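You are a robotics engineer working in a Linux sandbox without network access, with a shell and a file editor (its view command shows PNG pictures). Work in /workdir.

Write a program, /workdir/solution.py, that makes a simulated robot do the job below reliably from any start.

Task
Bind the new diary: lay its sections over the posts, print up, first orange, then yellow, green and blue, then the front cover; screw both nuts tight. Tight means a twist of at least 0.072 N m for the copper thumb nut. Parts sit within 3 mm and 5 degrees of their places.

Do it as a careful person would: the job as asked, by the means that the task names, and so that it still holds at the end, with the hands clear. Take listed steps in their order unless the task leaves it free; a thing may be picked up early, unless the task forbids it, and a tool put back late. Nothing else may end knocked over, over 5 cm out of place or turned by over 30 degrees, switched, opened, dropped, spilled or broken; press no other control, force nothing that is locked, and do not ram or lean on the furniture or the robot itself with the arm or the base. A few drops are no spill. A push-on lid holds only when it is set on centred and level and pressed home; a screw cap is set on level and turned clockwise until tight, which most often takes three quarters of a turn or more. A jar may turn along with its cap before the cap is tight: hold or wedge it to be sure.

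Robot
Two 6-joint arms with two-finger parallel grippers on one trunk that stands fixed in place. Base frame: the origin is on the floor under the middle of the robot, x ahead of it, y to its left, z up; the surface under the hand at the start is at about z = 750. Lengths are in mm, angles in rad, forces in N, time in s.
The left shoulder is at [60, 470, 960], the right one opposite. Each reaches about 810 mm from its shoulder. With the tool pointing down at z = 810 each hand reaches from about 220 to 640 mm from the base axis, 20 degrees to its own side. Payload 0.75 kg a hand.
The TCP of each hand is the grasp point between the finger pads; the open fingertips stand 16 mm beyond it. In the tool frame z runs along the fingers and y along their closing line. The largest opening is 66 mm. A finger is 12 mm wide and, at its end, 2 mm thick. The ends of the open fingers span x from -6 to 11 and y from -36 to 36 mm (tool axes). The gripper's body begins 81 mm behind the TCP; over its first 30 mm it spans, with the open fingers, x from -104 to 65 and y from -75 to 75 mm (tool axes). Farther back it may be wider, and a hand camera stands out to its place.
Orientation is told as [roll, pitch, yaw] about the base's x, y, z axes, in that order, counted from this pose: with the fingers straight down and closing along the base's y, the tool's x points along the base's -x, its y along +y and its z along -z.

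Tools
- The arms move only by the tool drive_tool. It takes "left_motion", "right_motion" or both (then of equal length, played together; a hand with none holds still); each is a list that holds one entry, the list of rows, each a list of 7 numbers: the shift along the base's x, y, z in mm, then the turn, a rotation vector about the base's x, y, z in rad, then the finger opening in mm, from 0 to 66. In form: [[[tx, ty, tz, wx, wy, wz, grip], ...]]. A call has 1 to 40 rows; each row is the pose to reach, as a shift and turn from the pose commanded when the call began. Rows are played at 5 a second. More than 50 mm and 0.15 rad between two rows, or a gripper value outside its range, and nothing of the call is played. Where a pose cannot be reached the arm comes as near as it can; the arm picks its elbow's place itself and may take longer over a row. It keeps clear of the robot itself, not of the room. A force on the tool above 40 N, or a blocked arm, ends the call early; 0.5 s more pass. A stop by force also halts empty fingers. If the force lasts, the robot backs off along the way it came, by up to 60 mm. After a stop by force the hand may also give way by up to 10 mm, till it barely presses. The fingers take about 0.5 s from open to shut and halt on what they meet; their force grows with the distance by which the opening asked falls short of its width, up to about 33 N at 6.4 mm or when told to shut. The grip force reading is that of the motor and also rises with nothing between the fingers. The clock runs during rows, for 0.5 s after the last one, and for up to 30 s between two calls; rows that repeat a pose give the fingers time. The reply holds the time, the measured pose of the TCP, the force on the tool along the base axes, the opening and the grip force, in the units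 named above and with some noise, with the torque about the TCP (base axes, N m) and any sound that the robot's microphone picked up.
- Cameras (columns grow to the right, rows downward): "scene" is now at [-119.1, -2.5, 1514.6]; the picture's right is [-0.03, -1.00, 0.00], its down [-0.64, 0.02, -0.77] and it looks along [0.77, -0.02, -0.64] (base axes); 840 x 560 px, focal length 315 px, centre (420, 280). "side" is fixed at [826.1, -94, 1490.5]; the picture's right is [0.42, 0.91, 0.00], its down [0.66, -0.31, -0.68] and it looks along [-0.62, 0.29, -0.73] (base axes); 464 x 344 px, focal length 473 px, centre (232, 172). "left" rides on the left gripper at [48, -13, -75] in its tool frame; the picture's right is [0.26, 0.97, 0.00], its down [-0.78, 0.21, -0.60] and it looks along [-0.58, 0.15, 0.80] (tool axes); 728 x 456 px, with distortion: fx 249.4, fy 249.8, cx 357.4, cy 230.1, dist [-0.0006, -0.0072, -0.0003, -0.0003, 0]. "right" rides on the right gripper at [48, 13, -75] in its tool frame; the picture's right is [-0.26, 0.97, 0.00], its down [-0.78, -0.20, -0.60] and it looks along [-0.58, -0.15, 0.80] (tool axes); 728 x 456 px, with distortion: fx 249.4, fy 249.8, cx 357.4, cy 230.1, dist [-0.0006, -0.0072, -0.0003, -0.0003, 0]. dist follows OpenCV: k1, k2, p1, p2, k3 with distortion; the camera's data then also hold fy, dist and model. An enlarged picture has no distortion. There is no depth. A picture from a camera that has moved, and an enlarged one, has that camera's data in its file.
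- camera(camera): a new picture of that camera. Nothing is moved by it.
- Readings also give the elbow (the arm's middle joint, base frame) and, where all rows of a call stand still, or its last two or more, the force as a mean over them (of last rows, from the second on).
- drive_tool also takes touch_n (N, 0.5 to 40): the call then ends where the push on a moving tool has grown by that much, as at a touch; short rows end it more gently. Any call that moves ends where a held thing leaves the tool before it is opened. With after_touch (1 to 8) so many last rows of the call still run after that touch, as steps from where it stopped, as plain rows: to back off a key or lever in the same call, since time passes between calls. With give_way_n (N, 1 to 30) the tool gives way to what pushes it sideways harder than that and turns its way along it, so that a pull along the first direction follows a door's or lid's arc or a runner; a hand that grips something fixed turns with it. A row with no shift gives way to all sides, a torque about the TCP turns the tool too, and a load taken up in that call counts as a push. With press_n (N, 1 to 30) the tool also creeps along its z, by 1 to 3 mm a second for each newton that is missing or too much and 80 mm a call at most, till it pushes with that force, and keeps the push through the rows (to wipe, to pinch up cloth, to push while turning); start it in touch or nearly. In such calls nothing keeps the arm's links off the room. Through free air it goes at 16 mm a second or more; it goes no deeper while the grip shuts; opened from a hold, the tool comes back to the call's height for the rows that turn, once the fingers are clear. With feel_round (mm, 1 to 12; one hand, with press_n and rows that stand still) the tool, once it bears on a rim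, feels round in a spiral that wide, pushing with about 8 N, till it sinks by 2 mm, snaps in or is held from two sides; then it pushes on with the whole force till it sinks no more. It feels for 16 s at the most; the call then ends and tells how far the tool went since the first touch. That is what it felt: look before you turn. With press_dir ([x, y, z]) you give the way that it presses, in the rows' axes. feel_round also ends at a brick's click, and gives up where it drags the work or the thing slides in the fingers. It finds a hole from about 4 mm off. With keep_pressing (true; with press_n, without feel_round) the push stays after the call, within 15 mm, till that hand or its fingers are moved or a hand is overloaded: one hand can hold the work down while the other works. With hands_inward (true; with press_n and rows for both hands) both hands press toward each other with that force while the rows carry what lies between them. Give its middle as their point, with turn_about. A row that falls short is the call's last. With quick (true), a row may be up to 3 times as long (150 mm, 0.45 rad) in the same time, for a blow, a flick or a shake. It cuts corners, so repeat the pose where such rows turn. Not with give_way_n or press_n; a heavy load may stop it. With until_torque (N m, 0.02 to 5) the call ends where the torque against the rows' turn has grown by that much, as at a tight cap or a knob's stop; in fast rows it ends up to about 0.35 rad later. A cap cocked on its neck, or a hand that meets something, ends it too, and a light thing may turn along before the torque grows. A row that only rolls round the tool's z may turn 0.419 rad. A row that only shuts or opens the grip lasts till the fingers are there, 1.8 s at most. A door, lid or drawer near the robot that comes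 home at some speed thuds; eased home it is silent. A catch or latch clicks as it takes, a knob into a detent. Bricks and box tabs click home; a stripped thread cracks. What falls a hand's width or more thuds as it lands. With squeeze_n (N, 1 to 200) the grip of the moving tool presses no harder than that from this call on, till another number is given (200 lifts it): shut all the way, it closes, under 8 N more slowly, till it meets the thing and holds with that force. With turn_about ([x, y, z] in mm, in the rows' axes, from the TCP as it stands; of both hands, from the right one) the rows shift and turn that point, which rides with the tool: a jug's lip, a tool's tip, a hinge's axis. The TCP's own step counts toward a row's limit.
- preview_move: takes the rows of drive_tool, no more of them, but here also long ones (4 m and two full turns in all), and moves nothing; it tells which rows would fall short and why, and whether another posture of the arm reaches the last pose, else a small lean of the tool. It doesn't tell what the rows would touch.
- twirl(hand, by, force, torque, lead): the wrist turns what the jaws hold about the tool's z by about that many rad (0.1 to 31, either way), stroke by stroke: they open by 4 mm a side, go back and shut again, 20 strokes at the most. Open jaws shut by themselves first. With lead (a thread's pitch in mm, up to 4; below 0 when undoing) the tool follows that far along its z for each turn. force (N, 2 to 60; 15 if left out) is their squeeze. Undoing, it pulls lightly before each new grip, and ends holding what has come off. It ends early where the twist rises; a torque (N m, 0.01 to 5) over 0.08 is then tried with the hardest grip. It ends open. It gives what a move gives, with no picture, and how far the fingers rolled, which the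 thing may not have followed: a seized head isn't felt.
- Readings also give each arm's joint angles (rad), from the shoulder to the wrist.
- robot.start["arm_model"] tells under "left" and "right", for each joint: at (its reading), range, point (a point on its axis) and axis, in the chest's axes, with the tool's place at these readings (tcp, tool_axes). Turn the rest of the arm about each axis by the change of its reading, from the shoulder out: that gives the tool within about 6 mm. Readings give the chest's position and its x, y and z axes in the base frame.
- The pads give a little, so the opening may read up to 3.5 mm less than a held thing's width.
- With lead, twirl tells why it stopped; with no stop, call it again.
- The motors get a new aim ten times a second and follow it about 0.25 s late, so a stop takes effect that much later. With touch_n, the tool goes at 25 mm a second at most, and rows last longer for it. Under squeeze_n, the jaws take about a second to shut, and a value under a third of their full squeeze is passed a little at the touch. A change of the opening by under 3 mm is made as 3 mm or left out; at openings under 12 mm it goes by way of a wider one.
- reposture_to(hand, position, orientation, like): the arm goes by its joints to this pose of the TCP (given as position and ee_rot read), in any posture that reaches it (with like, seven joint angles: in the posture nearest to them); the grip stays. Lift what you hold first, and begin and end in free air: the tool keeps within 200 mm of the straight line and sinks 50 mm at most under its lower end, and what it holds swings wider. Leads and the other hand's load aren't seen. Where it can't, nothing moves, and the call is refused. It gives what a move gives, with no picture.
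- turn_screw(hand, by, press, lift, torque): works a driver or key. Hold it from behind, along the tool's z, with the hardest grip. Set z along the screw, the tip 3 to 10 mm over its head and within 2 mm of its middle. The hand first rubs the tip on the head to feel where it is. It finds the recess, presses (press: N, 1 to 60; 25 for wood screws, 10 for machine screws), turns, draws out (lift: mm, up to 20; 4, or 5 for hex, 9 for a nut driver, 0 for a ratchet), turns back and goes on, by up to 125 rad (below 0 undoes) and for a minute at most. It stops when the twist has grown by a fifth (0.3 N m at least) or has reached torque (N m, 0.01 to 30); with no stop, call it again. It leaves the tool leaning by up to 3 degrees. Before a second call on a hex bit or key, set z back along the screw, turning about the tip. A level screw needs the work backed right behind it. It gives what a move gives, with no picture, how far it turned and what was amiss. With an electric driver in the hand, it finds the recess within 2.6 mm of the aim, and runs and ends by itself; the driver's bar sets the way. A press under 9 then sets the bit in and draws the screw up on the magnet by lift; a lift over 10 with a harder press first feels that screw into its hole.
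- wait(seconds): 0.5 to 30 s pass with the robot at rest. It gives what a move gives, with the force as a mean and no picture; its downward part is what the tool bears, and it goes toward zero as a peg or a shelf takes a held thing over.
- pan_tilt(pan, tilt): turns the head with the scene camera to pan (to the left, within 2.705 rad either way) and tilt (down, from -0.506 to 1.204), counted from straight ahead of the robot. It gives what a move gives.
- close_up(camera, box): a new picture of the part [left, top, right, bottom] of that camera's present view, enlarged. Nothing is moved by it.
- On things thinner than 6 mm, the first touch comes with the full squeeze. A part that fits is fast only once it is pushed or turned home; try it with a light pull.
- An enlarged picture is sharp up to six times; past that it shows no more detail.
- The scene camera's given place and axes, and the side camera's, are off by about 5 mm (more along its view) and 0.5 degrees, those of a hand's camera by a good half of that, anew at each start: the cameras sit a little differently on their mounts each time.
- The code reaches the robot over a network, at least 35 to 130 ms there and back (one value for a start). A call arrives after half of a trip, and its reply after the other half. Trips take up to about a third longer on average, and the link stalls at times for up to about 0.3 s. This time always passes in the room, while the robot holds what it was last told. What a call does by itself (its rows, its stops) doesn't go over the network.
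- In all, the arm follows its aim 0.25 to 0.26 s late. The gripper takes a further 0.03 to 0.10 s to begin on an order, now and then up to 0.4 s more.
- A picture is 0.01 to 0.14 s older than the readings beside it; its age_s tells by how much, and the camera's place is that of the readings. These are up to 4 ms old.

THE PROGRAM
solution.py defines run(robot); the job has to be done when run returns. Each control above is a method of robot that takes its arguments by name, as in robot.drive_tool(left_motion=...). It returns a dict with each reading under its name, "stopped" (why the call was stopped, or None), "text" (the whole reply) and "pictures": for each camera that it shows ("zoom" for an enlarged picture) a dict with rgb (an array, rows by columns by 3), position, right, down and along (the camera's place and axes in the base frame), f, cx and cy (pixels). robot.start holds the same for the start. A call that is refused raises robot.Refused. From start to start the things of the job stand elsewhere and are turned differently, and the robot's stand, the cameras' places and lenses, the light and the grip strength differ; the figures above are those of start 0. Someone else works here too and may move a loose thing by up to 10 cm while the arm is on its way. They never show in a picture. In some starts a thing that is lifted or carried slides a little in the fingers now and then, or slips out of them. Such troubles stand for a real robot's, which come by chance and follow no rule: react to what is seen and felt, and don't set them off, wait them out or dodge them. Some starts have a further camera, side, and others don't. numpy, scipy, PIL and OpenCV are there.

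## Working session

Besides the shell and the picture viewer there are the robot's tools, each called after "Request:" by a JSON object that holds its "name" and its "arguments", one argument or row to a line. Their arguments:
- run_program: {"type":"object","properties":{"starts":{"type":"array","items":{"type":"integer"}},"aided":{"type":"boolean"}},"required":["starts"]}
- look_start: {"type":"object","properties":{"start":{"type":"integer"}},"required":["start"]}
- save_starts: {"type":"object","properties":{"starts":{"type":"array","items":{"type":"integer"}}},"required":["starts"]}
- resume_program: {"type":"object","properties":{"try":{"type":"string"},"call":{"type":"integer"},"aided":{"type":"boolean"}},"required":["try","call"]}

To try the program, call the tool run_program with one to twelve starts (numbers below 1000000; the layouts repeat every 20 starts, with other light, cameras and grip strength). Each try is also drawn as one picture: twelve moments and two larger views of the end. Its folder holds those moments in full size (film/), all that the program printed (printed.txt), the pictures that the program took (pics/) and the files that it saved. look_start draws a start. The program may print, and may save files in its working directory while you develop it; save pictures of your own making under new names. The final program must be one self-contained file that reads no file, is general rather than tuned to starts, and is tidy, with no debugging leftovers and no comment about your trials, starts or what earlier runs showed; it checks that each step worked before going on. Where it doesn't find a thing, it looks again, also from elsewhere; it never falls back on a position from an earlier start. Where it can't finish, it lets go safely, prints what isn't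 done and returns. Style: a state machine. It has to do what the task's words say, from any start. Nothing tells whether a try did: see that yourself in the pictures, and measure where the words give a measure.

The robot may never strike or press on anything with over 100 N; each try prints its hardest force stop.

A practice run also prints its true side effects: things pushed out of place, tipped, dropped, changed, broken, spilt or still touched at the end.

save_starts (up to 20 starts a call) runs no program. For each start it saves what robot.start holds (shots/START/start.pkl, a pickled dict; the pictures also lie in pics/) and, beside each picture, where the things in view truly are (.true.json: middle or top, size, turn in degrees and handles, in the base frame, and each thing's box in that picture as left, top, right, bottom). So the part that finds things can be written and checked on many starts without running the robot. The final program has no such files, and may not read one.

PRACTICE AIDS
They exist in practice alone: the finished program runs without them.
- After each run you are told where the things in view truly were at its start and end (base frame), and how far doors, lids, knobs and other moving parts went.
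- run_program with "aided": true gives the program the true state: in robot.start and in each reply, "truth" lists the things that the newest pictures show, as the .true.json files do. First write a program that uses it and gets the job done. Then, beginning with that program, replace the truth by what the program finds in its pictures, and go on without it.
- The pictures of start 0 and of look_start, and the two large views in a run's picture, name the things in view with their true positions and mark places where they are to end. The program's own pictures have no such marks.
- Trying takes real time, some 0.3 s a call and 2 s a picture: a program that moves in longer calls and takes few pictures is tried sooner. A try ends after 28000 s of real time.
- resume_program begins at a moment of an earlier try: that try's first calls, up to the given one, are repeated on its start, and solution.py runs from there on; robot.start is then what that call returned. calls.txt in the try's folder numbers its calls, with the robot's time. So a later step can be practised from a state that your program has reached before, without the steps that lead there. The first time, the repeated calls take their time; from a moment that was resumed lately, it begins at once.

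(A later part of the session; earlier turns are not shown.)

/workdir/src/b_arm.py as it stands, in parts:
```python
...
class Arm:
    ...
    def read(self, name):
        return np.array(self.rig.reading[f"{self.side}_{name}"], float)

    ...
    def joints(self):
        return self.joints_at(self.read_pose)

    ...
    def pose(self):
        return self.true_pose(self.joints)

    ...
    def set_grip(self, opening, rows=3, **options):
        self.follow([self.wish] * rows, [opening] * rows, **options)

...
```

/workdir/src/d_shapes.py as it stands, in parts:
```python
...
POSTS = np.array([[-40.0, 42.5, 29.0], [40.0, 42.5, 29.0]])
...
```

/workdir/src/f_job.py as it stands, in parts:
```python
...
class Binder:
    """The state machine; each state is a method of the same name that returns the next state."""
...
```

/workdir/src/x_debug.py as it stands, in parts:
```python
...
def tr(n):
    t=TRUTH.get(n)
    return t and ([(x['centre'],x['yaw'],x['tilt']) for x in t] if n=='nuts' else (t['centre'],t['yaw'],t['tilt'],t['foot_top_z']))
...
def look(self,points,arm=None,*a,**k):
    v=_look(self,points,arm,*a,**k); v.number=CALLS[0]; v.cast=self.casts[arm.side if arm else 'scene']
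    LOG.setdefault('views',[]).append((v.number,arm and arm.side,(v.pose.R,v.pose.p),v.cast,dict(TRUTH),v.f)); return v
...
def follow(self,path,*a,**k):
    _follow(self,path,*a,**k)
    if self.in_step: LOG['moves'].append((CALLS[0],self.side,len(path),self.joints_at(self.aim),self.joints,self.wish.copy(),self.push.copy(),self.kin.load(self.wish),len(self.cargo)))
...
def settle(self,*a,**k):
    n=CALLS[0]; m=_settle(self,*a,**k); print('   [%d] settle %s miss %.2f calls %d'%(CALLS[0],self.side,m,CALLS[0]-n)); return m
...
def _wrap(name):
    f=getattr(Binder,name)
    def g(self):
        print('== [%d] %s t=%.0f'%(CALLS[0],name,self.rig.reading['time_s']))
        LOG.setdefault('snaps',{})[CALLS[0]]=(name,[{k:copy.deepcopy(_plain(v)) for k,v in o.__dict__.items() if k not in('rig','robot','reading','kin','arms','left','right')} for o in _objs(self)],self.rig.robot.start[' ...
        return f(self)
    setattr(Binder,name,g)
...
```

```bash
cd /workdir && cat src/e_rig.py src/f_job.py
```

```text
# ---------------------------------------------------------------- the robot

FINEST_DETAIL = 2.8    # pixels to a mm; the shapes are not known more finely


class Rig:
    """Both arms and the cameras, with the latest readings."""

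    def __init__(self, robot):
        self.robot, self.reading = robot, robot.start
        self.left, self.right = self.arms = Arm(self, "left"), Arm(self, "right")
        self.wide, self.casts, self.scene_error = {}, {}, Pose()

    def call(self, name, **arguments):
        try:
            reply = getattr(self.robot, name)(**arguments)
        except self.robot.Refused as refusal:
            raise Trouble(f"{name} was refused: {refusal}") from None
        if "left_position" in reply:
            self.reading = reply
        return reply

    def prepare_cameras(self):
        """Aim the head at the desk, and note each camera's lens, tint and mount."""
        self.call("pan_tilt", pan=0.0, tilt=0.92)
        for name in ("scene", "left", "right"):
            picture = self.call("camera", camera=name)["pictures"][name]
            self.casts[name] = colour_cast(picture["rgb"])
            self.wide[name] = View(picture, self.casts[name])
        for arm in self.arms:
            arm.given_mount = arm.mount = arm.read_pose.inv() @ self.wide[arm.side].pose

    def look(self, points, arm=None, margin=20.0):
        """An enlarged view of the points, from the scene camera or from an arm's camera."""
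        name = arm.side if arm else "scene"
        wide = self.wide[name]
        if arm:
            wide.pose = arm.pose @ arm.mount
        pixels = wide.project(np.reshape(points, (-1, 1, 3)) + margin * OCTAHEDRON).reshape(-1, 2)
        low, high = np.clip([pixels.min(0), pixels.max(0)], 0, wide.size)
        half = wide.size / 2 * np.clip(np.max((high - low) / wide.size), 1 / 6, 0.98)
        middle = np.clip((low + high) / 2, half, wide.size - half)
        frame_box = [int(round(v)) for v in (*(middle - half), *(middle + half))]
        picture = self.call("close_up", camera=name, box=frame_box)["pictures"]["zoom"]
        depth = max(wide.pose.inv()(np.reshape(points, (-1, 3)).mean(0))[2], 70)
        view = View(picture, self.casts[name], min(1.0, FINEST_DETAIL * depth / picture["f"]))
        if arm:
            view.joints = arm.joints_at(view.pose @ arm.given_mount.inv())
            view.pose = arm.true_pose(view.joints) @ arm.mount
        else:
            view.pose = view.pose @ self.scene_error
        return view


def camera_posture(arm, target, azimuth, elevation, distance, roll=0.0):
    """Joints that show the target between the open fingers, seen along the azimuth; angles in degrees."""
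    azimuth, elevation, roll = np.radians([azimuth, elevation, roll])
    ahead = np.array([np.cos(azimuth), np.sin(azimuth), 0])
    along = ahead * np.cos(elevation) - Z * np.sin(elevation)
    camera = frame(ahead + Z, along, target - distance * along) @ Pose(rot(Z * roll) @ rot(-0.35 * X))
    return upright_posture(arm, camera @ arm.mount.inv())


def upright_posture(arm, goal):
    """Joints for a goal with the wrist bent downwards and the arm not fully stretched, or None."""
    q = arm.solve(goal, np.array([0.8, 0.2, 0, 1.6, 0, 1.3, 0])) if arm.kin.stretch(goal) < LONGEST_STRETCH else None
    return q if q is not None and q[5] > 0.15 else None


LONGEST_STRETCH = 598.0


def calibrate(rig, cradle, sightings):
    """Adjust joint offsets, camera mounts and the cradle's pose so that all sightings agree.

    A sighting is (arm or None, view, fit, whether the fit is of the arm's own finger tips).
    """
    degree = np.radians(1)
    arm_scale = np.r_[degree * np.array([1, 1, 0, 1, 2, 2, 2]), degree * np.array([0, .15, 0, .15, .5, .5, 0]),
                      [1.0] * 3, [0.5 * degree] * 3, [2.5] * 3, [0.4 * degree] * 3]
    scale = np.r_[15, 15, 2, 0, 0, 3 * degree, 5, 5, 8, [0.5 * degree] * 3, arm_scale, arm_scale]
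    free, records = scale > 0, []
    for arm, view, fit, of_fingers in sightings:
        doubt = spread(0.15, 0.2) if of_fingers else spread(0.35 if arm else 0.1, 0.15)
        records.append((arm, view, view.pose.inv() @ fit.pose, of_fingers, arm and arm.kin.load(view.joints),
                        np.linalg.inv(np.linalg.cholesky(4 * fit.covariance + doubt))))

    def errors(numbers):
        values = np.zeros(len(scale))
        values[free] = numbers * scale[free]
        placed, rig.scene_error = cradle.stepped(values[:6]), Pose().stepped(values[6:12])
        for arm, own in zip(rig.arms, np.split(values[12:], 2)):
            arm.offsets, arm.flex = own[:7], own[7:14]
            arm.hand, arm.mount = Pose().stepped(own[14:20]), arm.given_mount.stepped(own[20:])
        rows = []
        for arm, view, seen, of_fingers, load, whiten in records:
            if arm:
                tool = arm.kin.forward(view.joints + arm.offsets + arm.flex * load) @ arm.hand
                rows.append(whiten @ (tool if of_fingers else placed).step_to(tool @ arm.mount @ seen))
            else:
                rows.append(whiten @ placed.step_to(view.pose @ rig.scene_error @ seen))
        return placed, np.array(rows)

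    def residuals(numbers):
        rows = errors(numbers)[1]
        return np.r_[(rows / (1 + np.sum(rows ** 2, axis=1, keepdims=True) / 16) ** 0.3).ravel(), numbers]

    placed, rows = errors(least_squares(residuals, np.zeros(free.sum()), max_nfev=30, ftol=1e-4).x)
    return placed, np.linalg.norm(rows, axis=1)


# ---------------------------------------------------------------- finding things on the desk

TABLE = 750.0
DESK = np.stack(np.meshgrid(np.arange(200.0, 660, 5), np.arange(-420.0, 440, 5), [0.0]), -1).reshape(-1, 3)


def flat_pose(position, yaw):
    return Pose(rot(Z * np.radians(yaw)), position)


def on_desk(shift, turn):
    """The spread of a thing that stands on the desk."""
    return spread([shift, shift, 0.7], [0.2, 0.2, turn])


def sweep(view, points, colours, yaw):
    """For each place on the desk and each colour, how well that colour fits at each of the points."""
    pixels = view.project(DESK[:, None] + flat_pose(None, yaw)(points))
    return np.stack([sample(view.mask(colour, 1.5), pixels) * view.shows(pixels) for colour in colours], axis=1)


def cradle_guesses(view, table):
    """Likely cradle poses: a brown rim on three sides, with something else inside and the desk beyond."""
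    rim = [(x, y, 0) for x in (-82, 82) for y in range(-55, 61, 23)] + [(x, 61, 0) for x in range(-60, 61, 24)]
    rest = [(x, y, 0) for x in (-40, 0, 40) for y in (-35, 0, 22)] + [(-20, -75, 0), (0, -75, 0)]
    rest += [(104, y, 0) for y in (-40, 0, 40)] + [(x, 96, 0) for x in (-40, 0, 40)]
    found = []
    for yaw in range(-40, 41, 5):
        brown = sweep(view, np.array(rim + rest) + Z * (table + CRADLE_HEIGHT), ["brown"], yaw)[:, 0]
        score = brown[:, :len(rim)].mean(1) - brown[:, len(rim):].mean(1)
        found.append((score.max(), flat_pose(DESK[score.argmax()] + Z * (table + CRADLE_HEIGHT), yaw)))
    return [pose for _, pose in sorted(found, key=lambda entry: -entry[0])[:2]]


def sorter_guesses(view, table, parts):
    """Likely sorter poses, each with the slot of every part that should still stand in it."""
    points = [(x, y + side, table + z) for y in SLOTS for x in (-66, -5, 30, 66) for z, side in ((80, 0), (100, 0))]
    found = []
    for yaw in range(-40, 41, 4):
        fits = sweep(view, points, [part.colour for part in parts], yaw)
        fits = fits.reshape(len(DESK), len(parts), len(SLOTS), -1).mean(-1)
        score = np.minimum(fits.max(2).sum(1), np.sort(fits.max(1))[:, -len(parts):].sum(1))
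        for _ in range(2):
            best = score.argmax()
            rows, slots = linear_sum_assignment(-fits[best])
            found.append((fits[best][rows, slots].sum(), flat_pose(DESK[best] + Z * table, yaw), tuple(slots)))
            score[np.linalg.norm(DESK - DESK[best], axis=1) < 30] = 0
    guesses = []
    for _, pose, slots in sorted(found, key=lambda entry: -entry[0]):
        if all(slots != other or np.linalg.norm(pose.p - place.p) > 25 for place, other in guesses):
            guesses.append((pose, slots))
    return [(pose, dict(zip(parts, SLOTS[list(slots)]))) for pose, slots in guesses[:3]]


def nuts_in(view, level, others):
    """Fits of all nuts that lie at this height, the clearest first."""
    blobs = cv2.morphologyEx(np.uint8(view.mask("copper") > 0.5), cv2.MORPH_CLOSE, np.ones((5, 5), np.uint8))
    _, _, stats, _ = cv2.connectedComponentsWithStats(blobs)
    fits = []
    for left, top, width, height, area in stats[1:]:
        place = view.on_level([left + width / 2, top + height / 2], level + 6) - 6 * Z
        scale = view.f / view.pose.inv()(place)[2]
        if scale > 0 and 130 < area / scale ** 2 < 750 and max(width, height) / scale < 42:
            fits.append(Fit([view], NUT, Pose(None, place), spread([2, 2, 0.2], 0), others, spacing=2.5))
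    return sorted((fit for fit in fits if fit.quality > 0.45), key=lambda fit: -fit.quality)


def moved_solids(solids, pose):
    return [Solid(pose(solid.corners), solid.colour, solid.traced) for solid in solids]


def filled_sorter(slots):
    return SORTER + [solid for part, y in slots.items() for solid in moved_solids(part.solids, part.in_slot(y))]


# ---------------------------------------------------------------- the job

def direction(degrees):
    return np.array([np.cos(np.radians(degrees)), np.sin(np.radians(degrees)), 0])


# Tool poses in a part's frame: the left hand takes a corner, the right hand the fore edge.
LEFT_GRASP = frame(-Z, direction(140), [63, -41, 0])
RIGHT_GRASP = frame(Z, direction(68), [-20, -44, 0])
HAND_OVER_POSE = Pose(np.c_[Y, -Z, -X], [320, -30, 962])
LEFT_AT_SORTER = np.array([1.5, 0.2, 0, 1.8, -0.9, 1.2, 1.8])
LEFT_AT_HAND_OVER = np.array([0.8, 0.2, 0, 1.8, 0.9, 0.7, -1.3])
RIGHT_AT_HAND_OVER = np.array([0.9, 0.2, 0, 1.5, 0.3, 1.2, -0.7])
RIGHT_AT_CRADLE = np.array([0.6, 0.4, 0, 2.0, 2.4, 1.2, -1.4])
FREE_AIR = 890.0


def sideways(pose):
    return spread([0.3, 0.3, 1.5], [0.4, 0.4, 0.1], axes=pose.R)


def in_fingers(pose):
    return spread([3, 3, 0.6], [0.7, 0.7, 3], axes=pose.R)


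class State(Enum):
    SURVEY = auto()
    CALIBRATE = auto()
    FETCH = auto()
    HAND_OVER = auto()
    THREAD = auto()
    CHECK_PART = auto()
    END = auto()


class Binder:
    """The state machine; each state is a method of the same name that returns the next state."""

    def __init__(self, robot):
        self.rig = Rig(robot)
        self.left, self.right = self.rig.arms
        self.cradle = self.held = None
        self.laid = []

    def run(self, state=State.SURVEY):
        while state is not State.END:
            state = getattr(self, state.name.lower())()

    @property
    def part(self):
        return PARTS[len(self.laid)]

    @property
    def table(self):
        return self.cradle.p[2] - CRADLE_HEIGHT

    def park(self, arm):
        arm.swing(upright_posture(arm, Pose(TOOL_DOWN, [270, 440 * np.sign(arm.kin.shoulder[1]), 1030])), FREE_AIR)

    def arms_in_view(self):
        return self.left.bodies() + self.right.bodies()

    def stack(self):
        return [(part.solids, self.cradle @ pose) for part, pose in zip(PARTS, self.laid)]

    def desk_view(self):
        return self.rig.look(np.array([DESK.min(0), DESK.max(0), DESK.min(0) * [1, -1, 1]]) + Z * TABLE, margin=40)

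    def survey(self):
        for arm in self.rig.arms:
            self.park(arm)
        self.rig.prepare_cameras()
        view = self.desk_view()
        fit = max((Fit([view], CRADLE, guess, on_desk(8, 4)) for guess in cradle_guesses(view, TABLE)),
                  key=lambda fit: fit.quality)
        self.cradle = flat_pose([*fit.pose.p[:2], TABLE + CRADLE_HEIGHT], np.degrees(rotvec(fit.pose.R)[2]))
        return State.CALIBRATE

    def calibrate(self):
        rig, cradle = self.rig, self.cradle
        corners = cradle(corners_of(CRADLE))
        view = rig.look(corners)
        sightings = [(None, view, Fit([view], CRADLE, cradle, spread(5, 0.6, cradle.p - view.pose.p)), False)]
        for arm in rig.arms:
            reach = cradle.p - arm.kin.shoulder
            bearing, side = np.degrees(np.arctan2(reach[1], reach[0])), np.sign(reach[1])
            for number, (turn, elevation, roll) in enumerate(((0, 75, -100), (-40, 50, -40), (35, 45, 0), (0, 85, 0),
                                                              (0, 40, 20), (-35, 65, 70), (30, 60, 110), (0, 75, 150))):
                postures = (camera_posture(arm, cradle.p, bearing + side * turn, elevation - 0.12 * farther,
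                                           230 + farther, side * roll) for farther in range(0, 290, 20))
                q = next((q for q in postures if q is not None and arm.true_pose(q)(HAND_HULL)[:, 2].min() > FREE_AIR), None)
                if q is None:
                    continue
                arm.swing(q, FREE_AIR)
                view = rig.look(corners, arm, margin=35)
                fit = Fit([view], CRADLE, cradle, spread(5, 3, cradle.p - view.pose.p), arm.bodies())
                sightings.append((arm, view, fit, False))
                if number % 3 == 0:
                    view = rig.look(arm.pose([[5, y, z] for y in (-36, 36) for z in (16, -20)]), arm, margin=8)
                    tool = arm.true_pose(view.joints)
                    fit = Fit([view], finger_tips(arm.gap), tool, spread(2.5, 0.3, tool.p - view.pose.p))
                    sightings.append((arm, view, fit, True))
            self.park(arm)
        self.cradle, misfits = calibrate(rig, cradle, [s for s in sightings if s[2].quality > 0.45])
        print(misfits, self.cradle.p, tr('back'), self.left.hand.p, self.right.hand.p)
        return State.FETCH

    def fetch(self):
        rig, left, part = self.rig, self.left, self.part
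        view, arms = self.desk_view(), self.arms_in_view()
        fit, slots = max(((Fit([view], filled_sorter(slots), guess, on_desk(8, 4), arms), slots)
                          for guess, slots in sorter_guesses(view, self.table, PARTS[len(self.laid):])),
                         key=lambda entry: entry[0].quality)
        solids = filled_sorter(slots)
        view = rig.look(fit.pose(corners_of(solids)))
        sorter = Fit([view], solids, fit.pose, on_desk(3, 2), arms).pose
        print('sorter', sorter.p, np.array(list(slots.values())), tr('letter'))
        around = [(filled_sorter({other: y for other, y in slots.items() if other is not part}), sorter)]
        standing = sorter @ part.in_slot(slots[part])
        play = spread([3, 1, 1], [3, 0.3, 1], Z * part.half[1])
        standing = Fit([view], part.solids, standing, play, around + arms).pose
        ready = (standing @ LEFT_GRASP).advanced(-45)
        left.grip = 26
        left.swing(left.require(ready.shifted(Z * 50), LEFT_AT_SORTER), FREE_AIR)
        left.move(ready, speed=10)
        near = rig.look(standing([[74, -52, 0], [74, 10, 0], [0, -52, 0]]), left)
        standing = Fit([near], part.solids, standing, sideways(standing), around + self.arms_in_view()).pose
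        grasp = standing @ LEFT_GRASP
        left.move(grasp.advanced(-38), grasp, speed=8)
        left.settle(grasp, 0.8)
        left.set_grip(0)
        say(left)
        self.held = left.pose.inv() @ standing
        left.cargo = self.held(part.corners)
        left.move(left.goal.shifted(Z * 40), speed=5)
        say(left)
        left.move(left.goal.shifted(Z * 100))
        return State.HAND_OVER

    def hand_over(self):
        rig, left, right, part = self.rig, self.left, self.right, self.part
        left.swing(left.require(HAND_OVER_POSE @ self.held.inv(), LEFT_AT_HAND_OVER), FREE_AIR)
        offered = left.pose @ self.held
        view = rig.look(offered(part.corners))
        offered = Fit([view], part.solids, offered, in_fingers(offered), self.arms_in_view()).pose
        ready = (offered @ RIGHT_GRASP).advanced(-45)
        right.grip = 26
        right.swing(right.require(ready.shifted([0, -70, 0]), RIGHT_AT_HAND_OVER), FREE_AIR)
        right.move(ready)
        near = rig.look(offered([[-74, -52, 0], [30, -52, 0], [-20, 50, 0]]), right)
        offered = Fit([near], part.solids, offered, sideways(offered), self.arms_in_view()).pose
        grasp = offered @ RIGHT_GRASP
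        right.move(grasp.advanced(-35), grasp, speed=8)
        right.settle(grasp, 1.0)
        right.set_grip(0)
        say(right); say(left)
        self.held = right.pose.inv() @ offered
        left.cargo, right.cargo = np.zeros((0, 3)), self.held(part.corners)
        left.set_grip(26)
        left.move(left.goal.advanced(-50), left.goal.advanced(-50).shifted(Y * 120))
        say(right)
        return State.THREAD

    def sight_part(self, guess, prior):
        rig, part = self.rig, self.part
        points = np.vstack([guess(part.corners), self.cradle(corners_of(CRADLE))])
        views = [rig.look(points, None, 8), rig.look(points, self.left, 8)]
        around = self.arms_in_view() + self.stack()
        for view in views:
            fit = Fit([view], CRADLE, self.cradle, spread(1.5, 0.4, self.cradle.p - view.pose.p), around + [(part.solids, guess)])
            view.pose = self.cradle @ fit.pose.inv() @ view.pose
        fit = Fit(views, part.solids, guess, prior, around + [(CRADLE, self.cradle)])
        local = self.cradle.inv() @ fit.pose
        print('holes', (local(part.holes) - POSTS).ravel(), np.degrees(rotvec(local.R)), tr(part.name.split()[1]))
        return fit.pose

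    def tool_for_holes_at(self, height):
        """The holes stand on the posts' lines; the lower they are, the more the hand leans to clear the desk."""
        lean = rot(-X * max(0.07, (30 - height) / 171))
        holes = Pose(lean, [0, POSTS[0, 1], height]) @ Pose(None, -self.part.holes.mean(0))
        return self.cradle @ holes @ self.held.inv()

    def thread(self):
        rig, left, right, part = self.rig, self.left, self.right, self.part
        spine, top = self.cradle(POSTS.mean(0)), POSTS[0, 2]
        right.swing(right.require(self.tool_for_holes_at(top + 110), RIGHT_AT_CRADLE), FREE_AIR)
        left.grip = 66
        q = next(q for q in (camera_posture(left, spine, -80, 38, distance) for distance in range(220, 500, 20)) if q is not None)
        left.swing(q, FREE_AIR)
        right.move(self.tool_for_holes_at(top + 10), speed=10)
        for height in (3, 2):
            self.held = right.pose.inv() @ self.sight_part(right.pose @ self.held, spread(2, 2))
            right.settle(self.tool_for_holes_at(top + height), 0.5, self.held(part.holes), (1, 1, 0.4))
        floor = 2 * sum(p.half[2] for p in PARTS[:len(self.laid)])
        for height in (top - 2, top - 5, floor + 2):
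            right.move(self.tool_for_holes_at(height), speed=1.5)
            print('down', height - top, ((self.cradle.inv() @ right.pose @ self.held)(part.holes) - POSTS).ravel()); say(right)
        self.sight_part(right.pose @ self.held, spread(2, 2))
        right.set_grip(12)
        right.move(right.goal.advanced(-45), speed=5)
        right.cargo = np.zeros((0, 3))
        right.move(right.goal.shifted(Z * 110))
        return State.CHECK_PART

    def check_part(self):
        height = 2 * sum(p.half[2] for p in PARTS[:len(self.laid)]) + self.part.half[2]
        self.laid.append(self.cradle.inv() @ self.sight_part(self.cradle @ Pose(None, Z * height + Y * (POSTS[0, 1] - self.part.holes[0, 1])), spread(2, 2)))
        self.park(self.right)
        self.park(self.left)
        return State.FETCH if len(self.laid) < 5 else State.END


def run(robot):
    Binder(robot).run()
```

```bash
cd /workdir && cat src/x_debug.py; cat tools/mk.sh tools/snap.py tools/show.py tools/pics.py; ls tmp
```

```text
# ---- development layer
import pickle, time, traceback
np.set_printoptions(precision=2,suppress=True,linewidth=170)
T0=time.time()
LOG=dict(fits=[],moves=[],notes=[]); CALLS=[0]; TRUTH={}; RIG=[None]
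KNOWN=('time_s','left_','right_','chest','head pan','left joints allow','right joints allow')
def extra(r): return [l for l in r['text'].split('\n') if not l.startswith(KNOWN)]
def _truth(r):
    if r.get('truth'):
        TRUTH['nuts']=[]
        for t in r['truth']:
            if 'nut' in t['name']: TRUTH['nuts'].append(t)
            else: TRUTH[t['name'].split()[0] if 'travel' not in t['name'] else 'x']=t
def tr(n):
    t=TRUTH.get(n)
    return t and ([(x['centre'],x['yaw'],x['tilt']) for x in t] if n=='nuts' else (t['centre'],t['yaw'],t['tilt'],t['foot_top_z']))
_call=Rig.call
def call(self,name,**a):
    if RIG[0] is None: RIG[0]=self; _truth(self.robot.start)
    CALLS[0]+=1
    if CALLS[0]>1300 or time.time()-T0>3000: raise KeyboardInterrupt('cap')
    r=_call(self,name,**a); _truth(r)
    if name not in('close_up','camera','preview_move') and (extra(r) or r['stopped']): print('   [%d] %s:'%(CALLS[0],name),extra(r),r['stopped'])
    return r
Rig.call=call
_look=Rig.look
def look(self,points,arm=None,*a,**k):
    v=_look(self,points,arm,*a,**k); v.number=CALLS[0]; v.cast=self.casts[arm.side if arm else 'scene']
    LOG.setdefault('views',[]).append((v.number,arm and arm.side,(v.pose.R,v.pose.p),v.cast,dict(TRUTH),v.f)); return v
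Rig.look=look
_fit=Fit.__init__
def _S(ss): return [(s.corners.astype('f4'),s.colour,s.traced) for s in ss]
def fit(self,views,solids,guess,prior,others=(),*a,**k):
    _fit(self,views,solids,guess,prior,others,*a,**k)
    st=traceback.extract_stack(); who=[f.name for f in st if not f.name.startswith('<')][-2]
    LOG['fits'].append(dict(who=who,views=[(v.number,(v.pose.R,v.pose.p),v.cast) for v in views],solids=_S(solids),guess=(guess.R,guess.p),prior=prior,others=[(_S(s),(p.R,p.p)) for s,p in others],pose=(self.pose.R,self.pose.p),q=self.quality,n=self.support,a=a,k=k))
    d=guess.step_to(self.pose)
    if who!='nuts_in' or self.quality>0.4: print('   fit%d %s %s q%.2f n%d d'%(len(LOG['fits'])-1,who,[v.number for v in views],self.quality,self.support),d[:3].round(1),np.degrees(d[3:]).round(1))
Fit.__init__=fit
_follow=Arm.follow
def follow(self,path,*a,**k):
    _follow(self,path,*a,**k)
    if self.in_step: LOG['moves'].append((CALLS[0],self.side,len(path),self.joints_at(self.aim),self.joints,self.wish.copy(),self.push.copy(),self.kin.load(self.wish),len(self.cargo)))
Arm.follow=follow
_settle=Arm.settle
def settle(self,*a,**k):
    n=CALLS[0]; m=_settle(self,*a,**k); print('   [%d] settle %s miss %.2f calls %d'%(CALLS[0],self.side,m,CALLS[0]-n)); return m
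Arm.settle=settle
def say(a,tag=''):
    e=a.goal.step_to(a.pose)
    print('   [%d]'%CALLS[0],tag,a.side,'p',a.pose.p.round(1),'err',e[:3].round(1),np.degrees(e[3:]).round(1),'F',a.read('wrist_force'),'T',a.read('torque'),'gap',a.gap,a.read('gripper_force'))
import copy, base64, zlib
def _plain(v):
    if isinstance(v,Pose): return ('Pose',v.R,v.p)
    if isinstance(v,Arm): return ('Arm',v.side)
    if isinstance(v,Part): return ('Part',PARTS.index(v))
    if isinstance(v,State): return ('State',v.name)
    if isinstance(v,View): return ('View',v.f,v.centre,v.size,_plain(v.pose))
    if isinstance(v,list): return [_plain(x) for x in v]
    if isinstance(v,dict): return {_plain(k):_plain(x) for k,x in v.items()}
    return v
def _live(v,job):
    if isinstance(v,tuple) and v and isinstance(v[0],str):
        if v[0]=='Pose': return Pose(*v[1:])
        if v[0]=='Arm': return getattr(job.rig,v[1])
        if v[0]=='Part': return PARTS[v[1]]
        if v[0]=='State': return State[v[1]]
        if v[0]=='View':
            w=View.__new__(View); w.f,w.centre,w.size=v[1:4]; w.pose=_live(v[4],job); return w
    if isinstance(v,list): return [_live(x,job) for x in v]
    if isinstance(v,dict): return {_live(k,job):_live(x,job) for k,x in v.items()}
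    return v
def _objs(job): return [job,job.rig,job.left,job.right]
def _wrap(name):
    f=getattr(Binder,name)
    def g(self):
        print('== [%d] %s t=%.0f'%(CALLS[0],name,self.rig.reading['time_s']))
        LOG.setdefault('snaps',{})[CALLS[0]]=(name,[{k:copy.deepcopy(_plain(v)) for k,v in o.__dict__.items() if k not in('rig','robot','reading','kin','arms','left','right')} for o in _objs(self)],self.rig.robot.start['arm_model'])
        return f(self)
    setattr(Binder,name,g)
for _s in State:
    if hasattr(Binder,_s.name.lower()): _wrap(_s.name.lower())
def _run(robot):
    if 'SNAP' not in globals(): return Binder(robot).run()
    n,(name,states,model)=pickle.loads(zlib.decompress(base64.b64decode(SNAP)))
    robot.start['arm_model']=model; job=Binder(robot); CALLS[0]=n
    for o,d in zip(_objs(job),states): o.__dict__.update(_live(d,job))
    if 'experiment' in globals(): return experiment(job)
    job.run(State[globals().get('FROM',name).upper()])
def run(robot):
    try: _run(robot)
    except BaseException: print('CRASH',traceback.format_exc()[-700:])
    finally:
        pickle.dump(LOG,open('log.pkl','wb'))
        print(' '*2600)
#!/bin/sh
cd /workdir; cat src/a_kin.py src/b_arm.py src/c_cam.py src/d_shapes.py src/e_rig.py "$@" > solution.py; python3 -m py_compile solution.py
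"""snap.py RUN CALL : write tmp/snap.py holding the job state at that call"""
import sys,glob,pickle,zlib,base64
run=sorted(glob.glob(f'/workdir/runs/*{sys.argv[1]}'))[-1]; S=pickle.load(open(run+'/log.pkl','rb'))['snaps']
if len(sys.argv)<3: print({k:v[0] for k,v in S.items()})
else:
    n=int(sys.argv[2]); open('/workdir/tmp/snap.py','w').write('\nSNAP=%r\n'%base64.b64encode(zlib.compress(pickle.dumps((n,S[n]))))); print(run,n,S[n][0])
"""show.py RUN fit-indices... : overlay logged fits (env REFIT=1 refits; W,H,COLS set the sheet)"""
import sys,os; sys.path.insert(0,'/workdir/tools')
from common import *
for f in ['a_kin','b_arm','c_cam','d_shapes','e_rig']: exec(open(f'/workdir/src/{f}.py').read())
def rundir(r): return r if os.path.isdir(r) else sorted(glob.glob(f'/workdir/runs/*{r}'))[-1]
import functools
@functools.lru_cache(4)
def getlog(run): return pickle.load(open(run+'/log.pkl','rb'))
def picfile(run,n):
    ns=[v[0] for v in getlog(run)['views']]; fs=sorted(glob.glob(run+'/pics/*_zoom.png'),key=lambda f:int(os.path.basename(f).split('_')[0]))
    return fs[len(fs)-len(ns)+ns.index(n)]
def getview(run,n,pose=None,cast=None):
    if pose is None: pose,cast=[(v[2],v[3]) for v in getlog(run)['views'] if v[0]==n][0]
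    pic=loadpic(picfile(run,n)); e=[v for v in getlog(run)['views'] if v[0]==n][0]
    v=View(pic,cast,e[5]/pic['f'] if len(e)>5 else 1.0); v.pose=Pose(*pose); return v
def getfit(run,F):
    S=lambda ss:[Solid(*s) for s in ss]
    return [getview(run,*v) for v in F['views']],S(F['solids']),Pose(*F['guess']),F['prior'],[(S(s),Pose(*p)) for s,p in F['others']]
if __name__=='__main__':
    run=rundir(sys.argv[1]); log=pickle.load(open(run+'/log.pkl','rb')); ims=[];lab=[]
    for i in sys.argv[2:]:
        if i[0]=='p': ims.append(loadpic(picfile(run,int(i[1:])))['rgb']); lab.append(i); continue
        F=log['fits'][int(i)]; vs,S,g,pr,oth=getfit(run,F); pose=Pose(*F['pose'])
        if os.environ.get('REFIT'):
            f=Fit(vs,S,g,pr,oth,*F['a'],**F['k']); pose=f.pose; print(i,f.quality,f.support,g.step_to(pose))
        for v in vs: ims.append(draw(v,S,pose,oth,Outline=Outline,crop=not os.environ.get('FULL'))); lab.append(f"{i} {F['who']} {F['q']:.2f}")
    e=os.environ.get; sheet(ims,int(e('COLS',min(3,len(ims)))),int(e('W',500)),int(e('H',380)),labels=lab)
"""pics.py RUN [first [last]] : all enlarged views of a run"""
import sys; sys.path.insert(0,'/workdir/tools')
from show import *
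run=rundir(sys.argv[1]); a=int(sys.argv[2]) if len(sys.argv)>2 else 0; b=int(sys.argv[3]) if len(sys.argv)>3 else 1e9
ns=[v[0] for v in getlog(run)['views'] if a<=v[0]<=b]; e=os.environ.get
sheet([loadpic(picfile(run,n))['rgb'] for n in ns],int(e('COLS',3)),int(e('W',420)),int(e('H',270)),labels=ns)
a7.py
cal.pkl
e1.py
e2.py
e3.py
e4.py
e5.py
e6.py
e7.py
k1.py
k2.py
k3.py
k4.py
keep
m.png
n1.py
n2.py
sag.py
snap.py
v1.py
v2.py
v3.py
v4.py
v5.py
v6.py
v7.py
v8.py
v9.py
```

```bash
cd /workdir && cat tmp/n1.py tmp/n2.py; cat runs/021_start2/printed.txt | head -80; tail -20 runs/021_start2/calls.txt | cut -c1-200
```

```text
def experiment(job):
    rig,L,R=job.rig,job.left,job.right
    for a in rig.arms: a.extra=np.zeros(7)
    job.laid.append(Pose(None,Z*21.5)); job.park(L); R.grip=36; job.park(R)
    for _ in range(3):
        fs=nuts_in(job.desk_view(),job.table,[]); n=fs[0].pose.p
        G=lambda n:Pose(rot(Z*1.57)@TOOL_DOWN,n+Z*17.3); g=G(n)
        R.swing(upright_posture(R,g.shifted(Z*150)),890)
        R.move(g.shifted(Z*20)); fs=nuts_in(rig.look(n+Z*5,R,25),job.table,R.bodies())
        if fs: break
        R.move(g.shifted(Z*150)); job.park(R)
    print(fs[0].pose.p-n); n=fs[0].pose.p; g=G(n)
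    R.move(g,speed=5); R.settle(g.p); rig.look(n+Z*5,R,15)
    R.set_grip(0); say(R); held=R.pose.inv()@Pose(None,n); print(held.p)
    R.move(g.shifted(Z*150)); say(R)
    p=job.cradle(POSTS[0]); g=Pose(TOOL_DOWN,p+Z*17.3)
    R.swing(upright_posture(R,g.shifted(Z*80)),890); R.move(g.shifted(Z*4)); R.settle(g.p+Z*4)
    L.swing(next(q for q in (camera_posture(L,p,-80,25,d) for d in range(220,500,20)) if q is not None and L.true_pose(q)(HAND_HULL)[:,2].min()>880),890)
    for a in (R,L,None):
        f=Fit([rig.look(p+Z*6,a,15)],NUT,R.pose@held,spread(1.5,1),R.bodies(),3); print((R.pose.inv()@f.pose).p,f.pose.p-p)
    print(tr('nuts')); job.dummy()
def _d(self): pass
Binder.dummy=_d; _wrap('dummy')

def experiment(job):
    rig,L,R=job.rig,job.left,job.right
    p=job.cradle(POSTS[0]); n=np.array([0.2,0,16.7])
    def show(tag):
        rig.look(p+Z*3,L,25); print(CALLS[0],tag,(R.pose(n)-p).round(1),'F',R.read('wrist_force'),'Tz',R.read('torque')[2],'gap',R.gap,'j7 %.2f'%R.joints[6],[x for x in tr('nuts') if x[0][2]>800],tr('back') and tr('back')[:3])
    R.settle(p+Z*2,n,0.5,(1,1,0.5)); show('above')
    g=R.goal
    for d in (3,6,9):
        R.move(g.shifted(-Z*d),speed=1.5); show('down %d'%d)
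    job.dummy()
    for i in range(5):
        r=rig.call('twirl',hand='right',by=6.28,force=15,lead=0.8); show('twirl')
    job.dummy()
def _d(self): pass
Binder.dummy=_d; _wrap('dummy')
   [347] settle right miss 0.36 calls 3
348 above [0.3 0.1 2.4] F [-2.1 -1.3  0.9] Tz 0.04 gap 18.6 j7 0.85 [([366.0, -155.0, 840.0], -70.0, 1)] ([405.0, -197.0, 816.0], -90.0, 0)
350 down 3 [ 0.5 -0.  -0.5] F [ 0.2 -0.1  2.5] Tz 0.02 gap 18.6 j7 0.85 [([366.0, -155.0, 837.0], -71.0, 1)] ([405.0, -197.0, 816.0], -90.0, 0)
352 down 6 [ 0.7  0.1 -1.7] F [0.2 0.8 6.9] Tz 0.04 gap 18.6 j7 0.85 [([365.0, -155.0, 836.0], -71.0, 0)] ([405.0, -197.0, 816.0], -90.0, 0)
354 down 9 [ 0.9  0.2 -1.8] F [-0.7 -0.8 11.2] Tz 0.0 gap 18.6 j7 0.85 [([365.0, -155.0, 836.0], -71.0, 0)] ([405.0, -197.0, 816.0], -90.0, 0)
== [354] dummy t=656
   [355] twirl: ['fingers rolled: 3.421', 'strokes: 6', 'stopped: the arm has no room for the strokes'] the arm has no room for the strokes
356 twirl [-1.2 -2.6 -4.2] F [0.7 1.1 0.7] Tz 0.0 gap 18.9 j7 3.06 [([365.0, -155.0, 836.0], 93.0, 0)] ([405.0, -197.0, 816.0], -90.0, 0)
   [357] twirl: ['fingers rolled: 0.384', 'strokes: 3', 'stopped: the arm has no room for the strokes'] the arm has no room for the strokes
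358 twirl [-0.5 -2.7 -4.4] F [-0.7 -2.8 -0.8] Tz 0.07 gap 18.9 j7 2.39 [([365.0, -155.0, 836.0], 72.0, 0)] ([405.0, -197.0, 816.0], -90.0, 0)
   [359] twirl: ['fingers rolled: 0.052', 'strokes: 3', 'stopped: the arm has no room for the strokes'] the arm has no room for the strokes
360 twirl [-1.9 -2.2 -4.7] F [1.1 1.5 0. ] Tz 0.03 gap 18.9 j7 3.06 [([365.0, -154.0, 836.0], 69.0, 0)] ([405.0, -197.0, 816.0], -90.0, 0)
   [361] twirl: ['fingers rolled: 0.035', 'strokes: 3', 'stopped: the arm has no room for the strokes'] the arm has no room for the strokes
362 twirl [-0.9 -1.1 -5.4] F [-1.5  0.6  0.1] Tz 0.15 gap 18.9 j7 3.06 [([365.0, -155.0, 836.0], 66.0, 0)] ([405.0, -197.0, 816.0], -90.0, 0)
   [363] twirl: ['fingers rolled: 0.035', 'strokes: 2'] None
364 twirl [ 3.   0.7 -3.9] F [1.  3.4 1.3] Tz -0.02 gap 65.8 j7 3.06 [([366.0, -155.0, 835.0], 62.0, 0)] ([406.0, -198.0, 816.0], -90.0, 0)
== [364] dummy t=849
                                                                                                                                                                                                                                                                                                                                                                                                                                                                                                                                                                                                                                                                                                                                                                                                                                                                                                                                                                                                                                                                                                                                                                                                                                                                                                                                                                                                                                                                                                                                   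                                                                                                                                                                                                                                                                                                                                                                                                                                                                                                                                                                                                                                                                                                                                                                                                                                                                                                                                                                                                                                                                                                                                                                     
345 650.0 s drive_tool
346 650.8 s drive_tool
347 651.6 s drive_tool
348 651.7 s close_up
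349 652.9 s drive_tool
350 653.1 s close_up
351 654.3 s drive_tool
352 654.4 s close_up
353 655.7 s drive_tool
354 655.8 s close_up
355 690.5 s twirl
356 690.5 s close_up
357 720.7 s twirl
358 720.8 s close_up
359 742.8 s twirl
360 742.9 s close_up
361 771.8 s twirl
362 771.9 s close_up
363 848.8 s twirl
364 848.9 s close_up
```

```bash
cd /workdir && cat > tmp/n3.py <<'EOF'

def experiment(job):
    rig,L,R=job.rig,job.left,job.right
    p=job.cradle(POSTS[0]); n=np.array([0.2,0,16.7])
    def show(tag,pic=True):
        if pic: rig.look(p+Z*3,L,25)
        print(CALLS[0],'t%.0f'%rig.reading['time_s'],tag,(R.pose(n)-p).round(1),'F',R.read('wrist_force'),'T',R.read('torque'),'gap',R.gap,'j7 %.3f wish %.3f'%(R.joints[6],R.wish[6]),*(([x for x in tr('nuts') if x[0][2]>800],tr('back') and tr('back')[:3]) if pic else ()))
    def roll(to,step=0.3,**o):
        k=int(abs(to-R.wish[6])/step)+1
        path=[np.r_[R.wish[:6],v] for v in np.linspace(R.wish[6],to,k+1)[1:]]
        try: R.follow(path,**o)
        except Trouble as t: print(t); return False
        return True
    show('start')
    roll(2.9); show('first')
    R.set_grip(28); R.settle(p-Z*2.5,n,0.6); show('open')
    for i in range(8):
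        roll(-2.9,0.4); R.settle(p-Z*2.5,n,0.8); show('back',False)
        R.set_grip(0,squeeze_n=20); show('shut',False)
        ok=roll(2.9,0.25); show('turned')
        print([ {k:v for k,v in x.items() if k not in ('box',)} for x in TRUTH['nuts'] if x['centre'][2]>800])
        job.dummy()
        if not ok: break
        R.set_grip(28)
def _d(self): pass
Binder.dummy=_d; _wrap('dummy')
EOF
python3 tools/snap.py 021_start2 354 && tools/mk.sh src/f_job.py src/x_debug.py tmp/snap.py tmp/n3.py
```

```text
/workdir/runs/021_start2 354 dummy
```

Request:
{"name": "resume_program", "arguments": {
  "try": "021_start2",
  "call": 354,
  "aided": true
}}

```text
start 2: the program ran to its end; ended at 774 s after 78 calls; force stops 0; side effects: none; picture: runs/022_start2/film.png
truly, at the start (base frame, mm): orange diary section middle [391.0, 43.0, 810.0], turned -88.0 degrees; yellow diary section middle [388.0, 157.0, 810.0], turned -88.0 degrees; green diary section middle [392.0, 5.0, 810.0], turned -88.0 degrees; blue diary section middle [389.0, 119.0, 810.0], turned -88.0 degrees; front cover middle [390.0, 81.0, 812.0], turned 92.0 degrees; copper thumb nut middle [371.0, -92.0, 755.0], turned 29.0 degrees; copper thumb nut middle [328.0, -67.0, 755.0], turned -160.0 degrees; back cover middle [405.0, -197.0, 816.0], turned -90.0 degrees; binding cradle middle [405.0, -196.0, 776.0], turned -90.0 degrees; letter sorter middle [390.0, 81.0, 770.0], turned -88.0 degrees; red travel brush middle [377.0, 348.0, 811.0], turned -90.0 degrees; blue travel brush middle [433.0, 348.0, 811.0], turned -90.0 degrees; brush holder middle [405.0, 348.0, 753.0], turned -90.0 degrees; january card middle [574.0, -255.0, 750.0], turned -98.0 degrees; swatch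 card middle [582.0, -125.0, 750.0], turned -79.0 degrees; ink pad lid middle [584.0, 100.0, 765.0], turned to -0.0 degrees (shut 0.0, open 175.0)
truly, at the end (base frame, mm): orange diary section middle [406.0, -184.0, 805.0], turned -96.0 degrees; yellow diary section middle [407.0, -184.0, 810.0], turned -95.0 degrees; green diary section middle [407.0, -184.0, 815.0], turned -96.0 degrees; blue diary section middle [406.0, -184.0, 820.0], turned -96.0 degrees; front cover middle [406.0, -186.0, 824.0], turned -96.0 degrees; copper thumb nut middle [371.0, -139.0, 831.0], turned -90.0 degrees; copper thumb nut middle [328.0, -67.0, 755.0], turned -160.0 degrees; back cover middle [406.0, -185.0, 816.0], turned -96.0 degrees; binding cradle middle [406.0, -185.0, 776.0], turned -96.0 degrees; letter sorter middle [390.0, 82.0, 770.0], turned -89.0 degrees; swatch card middle [582.0, -125.0, 750.0], turned -79.0 degrees; january card middle [574.0, -255.0, 750.0], turned -98.0 degrees; rubber stamp middle [610.0, -10.0, 781.0], turned -59.0 degrees; ink pad lid middle [584.0, 100.0, 765.0], turned to -0.0 degrees (shut 0.0, open 175.0); ink pad middle [585.0, 100.0, 756.0], turned -90.0 degrees; paint tin lid middle [729.0, -110.0, 766.0], turned to -0.0 degrees (shut 0.0, open 115.0)
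truly, parts that move: ink pad lid turns from 0 (shut) to 175 (open) degrees: -0 at the start, -0 to -0 on the way, -0 at the end; paint tin lid turns from 0 (shut) to 115 (open) degrees: -0 at the start, -0 to -0 on the way, -0 at the end
```

```bash
cd /workdir && cut -c1-330 runs/022_start2/printed.txt | grep -v '^ *$'; python3 tools/pics.py 022_start2
```

```text
355 t656 start [ 0.5  0.1 -1.7] F [-0.9  0.1 12.2] T [-0.22  0.24  0.02] gap 18.6 j7 0.846 wish 0.846 [([365.0, -155.0, 836.0], -71.0, 0)] ([405.0, -197.0, 816.0], -90.0, 0)
357 t658 first [-0.2 -2.2 -2.1] F [-6.  -4.3  9.5] T [ 0.1  -0.08  0.12] gap 18.6 j7 2.896 wish 2.900 [([366.0, -154.0, 836.0], 171.0, 0)] ([405.0, -197.0, 816.0], -90.0, 0)
   [364] settle right miss 0.44 calls 6
365 t664 open [ 0.4 -0.2 -2.5] F [1.1 0.6 0. ] T [ 0.09 -0.05 -0.01] gap 28.8 j7 2.903 wish 2.902 [([366.0, -154.0, 836.0], 171.0, 0)] ([405.0, -197.0, 816.0], -90.0, 0)
   [370] settle right miss 0.49 calls 4
370 t671 back [ 0.2  0.2 -2.9] F [2.3 1.7 1.6] T [-0.08  0.06 -0.07] gap 28.8 j7 -2.900 wish -2.901
371 t673 shut [-0.4 -0.6 -4.3] F [-1.4 -1.9  3.2] T [ 0.07  0.   -0.03] gap 18.6 j7 -2.901 wish -2.901
373 t679 turned [-0.7 -0.6 -4.7] F [-1.6 -2.4  0.6] T [0.08 0.02 0.07] gap 18.6 j7 2.894 wish 2.900 [([364.0, -154.0, 835.0], -161.0, 0)] ([405.0, -197.0, 816.0], -90.0, 0)
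[{'name': 'copper thumb nut', 'centre': [364.0, -154.0, 835.0], 'size': [20.0, 20.0, 11.0], 'yaw': -161.0, 'tilt': 0, 'foot_top_z': [830.0, 840.0]}]
== [373] dummy t=679
   [378] settle right miss 0.61 calls 3
378 t686 back [ 0.3  0.2 -2. ] F [ 1.5  2.4 -3.5] T [ 0.05  0.03 -0.13] gap 28.5 j7 -2.898 wish -2.900
379 t688 shut [-0.2 -0.6 -0.9] F [-4.3 -2.7 -0.2] T [ 0.15 -0.01 -0.08] gap 18.9 j7 -2.899 wish -2.900
381 t694 turned [ 1.4  0.9 -0.6] F [-0.3  1.   0.4] T [0.2  0.08 0.05] gap 18.9 j7 2.892 wish 2.900 [([366.0, -153.0, 836.0], -133.0, 1)] ([406.0, -196.0, 817.0], -91.0, 1)
[{'name': 'copper thumb nut', 'centre': [366.0, -153.0, 836.0], 'size': [20.0, 20.0, 11.0], 'yaw': -133.0, 'tilt': 1, 'foot_top_z': [830.0, 841.0]}]
== [381] dummy t=694
   [387] settle right miss 0.68 calls 4
387 t702 back [-0.2 -0.5 -2.9] F [-1.6 -0.5  2. ] T [-0.05  0.12 -0.12] gap 27.8 j7 -2.903 wish -2.902
388 t704 shut [ 0.3  0.  -2.9] F [-3.7 -1.9  0.2] T [ 0.11 -0.15 -0.08] gap 18.9 j7 -2.902 wish -2.902
390 t709 turned [ 0.9  0.3 -3.2] F [0.6 1.1 0.7] T [-0.07  0.24  0.04] gap 18.9 j7 2.894 wish 2.900 [([366.0, -153.0, 834.0], -104.0, 0)] ([406.0, -196.0, 816.0], -91.0, 0)
[{'name': 'copper thumb nut', 'centre': [366.0, -153.0, 834.0], 'size': [20.0, 20.0, 11.0], 'yaw': -104.0, 'tilt': 0, 'foot_top_z': [828.0, 839.0]}]
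== [390] dummy t=709
   [402] settle right miss 1.02 calls 10
402 t722 back [-0.9 -0.3 -2.8] F [0.6 1.  1.7] T [ 0.08 -0.05  0.04] gap 27.8 j7 -2.905 wish -2.904
403 t724 shut [-1.5 -1.3 -3.6] F [1.3 1.  2.5] T [ 0.03 -0.01  0.  ] gap 18.9 j7 -2.904 wish -2.904
405 t730 turned [-2.2 -3.  -4.3] F [3.1 2.5 3.1] T [-0.19  0.12  0.15] gap 18.9 j7 2.896 wish 2.900 [([364.0, -154.0, 833.0], -75.0, 0)] ([404.0, -196.0, 816.0], -90.0, 0)
[{'name': 'copper thumb nut', 'centre': [364.0, -154.0, 833.0], 'size': [20.0, 20.0, 11.0], 'yaw': -75.0, 'tilt': 0, 'foot_top_z': [827.0, 838.0]}]
== [405] dummy t=730
   [408] settle right miss 0.29 calls 1
408 t736 back [ 0.  -0.1 -2.8] F [-4.4 -5.4  0.5] T [-0.03  0.09 -0.13] gap 27.8 j7 -2.893 wish -2.886
409 t737 shut [ 0.3  0.4 -2.5] F [-1.2 -1.5  0.7] T [-0.06  0.09 -0.12] gap 18.9 j7 -2.892 wish -2.886
411 t743 turned [ 0.8  2.8 -2.1] F [-0.9 -2.8 -0.2] T [0.   0.22 0.11] gap 18.9 j7 2.886 wish 2.900 [([365.0, -152.0, 833.0], -45.0, 1)] ([405.0, -195.0, 817.0], -91.0, 1)
[{'name': 'copper thumb nut', 'centre': [365.0, -152.0, 833.0], 'size': [20.0, 20.0, 11.0], 'yaw': -45.0, 'tilt': 1, 'foot_top_z': [827.0, 838.0]}]
== [411] dummy t=743
   [417] settle right miss 0.54 calls 4
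417 t751 back [-0.1  0.1 -2. ] F [ 0.2 -0.7 -4. ] T [ 0.   -0.1  -0.05] gap 27.8 j7 -2.914 wish -2.914
418 t753 shut [ 0.1  1.6 -0.8] F [ 0.  -0.6 -0.1] T [ 0.16 -0.04 -0.11] gap 18.9 j7 -2.915 wish -2.914
420 t758 turned [ 0.2  2.7 -0.7] F [ 1.5  2.2 -0.3] T [-0.17  0.05  0.15] gap 18.9 j7 2.892 wish 2.900 [([366.0, -151.0, 832.0], -14.0, 0)] ([405.0, -194.0, 817.0], -91.0, 0)
[{'name': 'copper thumb nut', 'centre': [366.0, -151.0, 832.0], 'size': [20.0, 20.0, 11.0], 'yaw': -14.0, 'tilt': 0, 'foot_top_z': [827.0, 838.0]}]
== [420] dummy t=758
   [429] settle right miss 1.14 calls 7
429 t769 back [ 0.1  0.8 -1.7] F [-1.4 -2.8 -2.7] T [ 0.12 -0.02 -0.06] gap 27.8 j7 -2.897 wish -2.897
430 t771 shut [-0.2  1.5 -1.4] F [-2.1 -2.2  0.1] T [ 0.13  0.02 -0.12] gap 18.9 j7 -2.897 wish -2.897
   [431] drive_tool: ['stopped in row 12 (right hand): the held thing left the tool; the commanded pose is now the measured one'] stopped in row 12 (right hand): the held thing left the tool; the commanded pose is now the measured one
the right arm was stopped: stopped in row 12 (right hand): the held thing left the tool; the commanded pose is now the measured one
432 t774 turned [-2.3  4.2 -0.9] F [-1.  -0.7 -0.8] T [-0.01 -0.08  0.15] gap 0.0 j7 -0.127 wish -0.127 [([371.0, -139.0, 831.0], -90.0, 0)] ([406.0, -185.0, 816.0], -96.0, 0)
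[{'name': 'copper thumb nut', 'centre': [371.0, -139.0, 831.0], 'size': [20.0, 20.0, 11.0], 'yaw': -90.0, 'tilt': 0, 'foot_top_z': [826.0, 837.0]}]
== [432] dummy t=774
```

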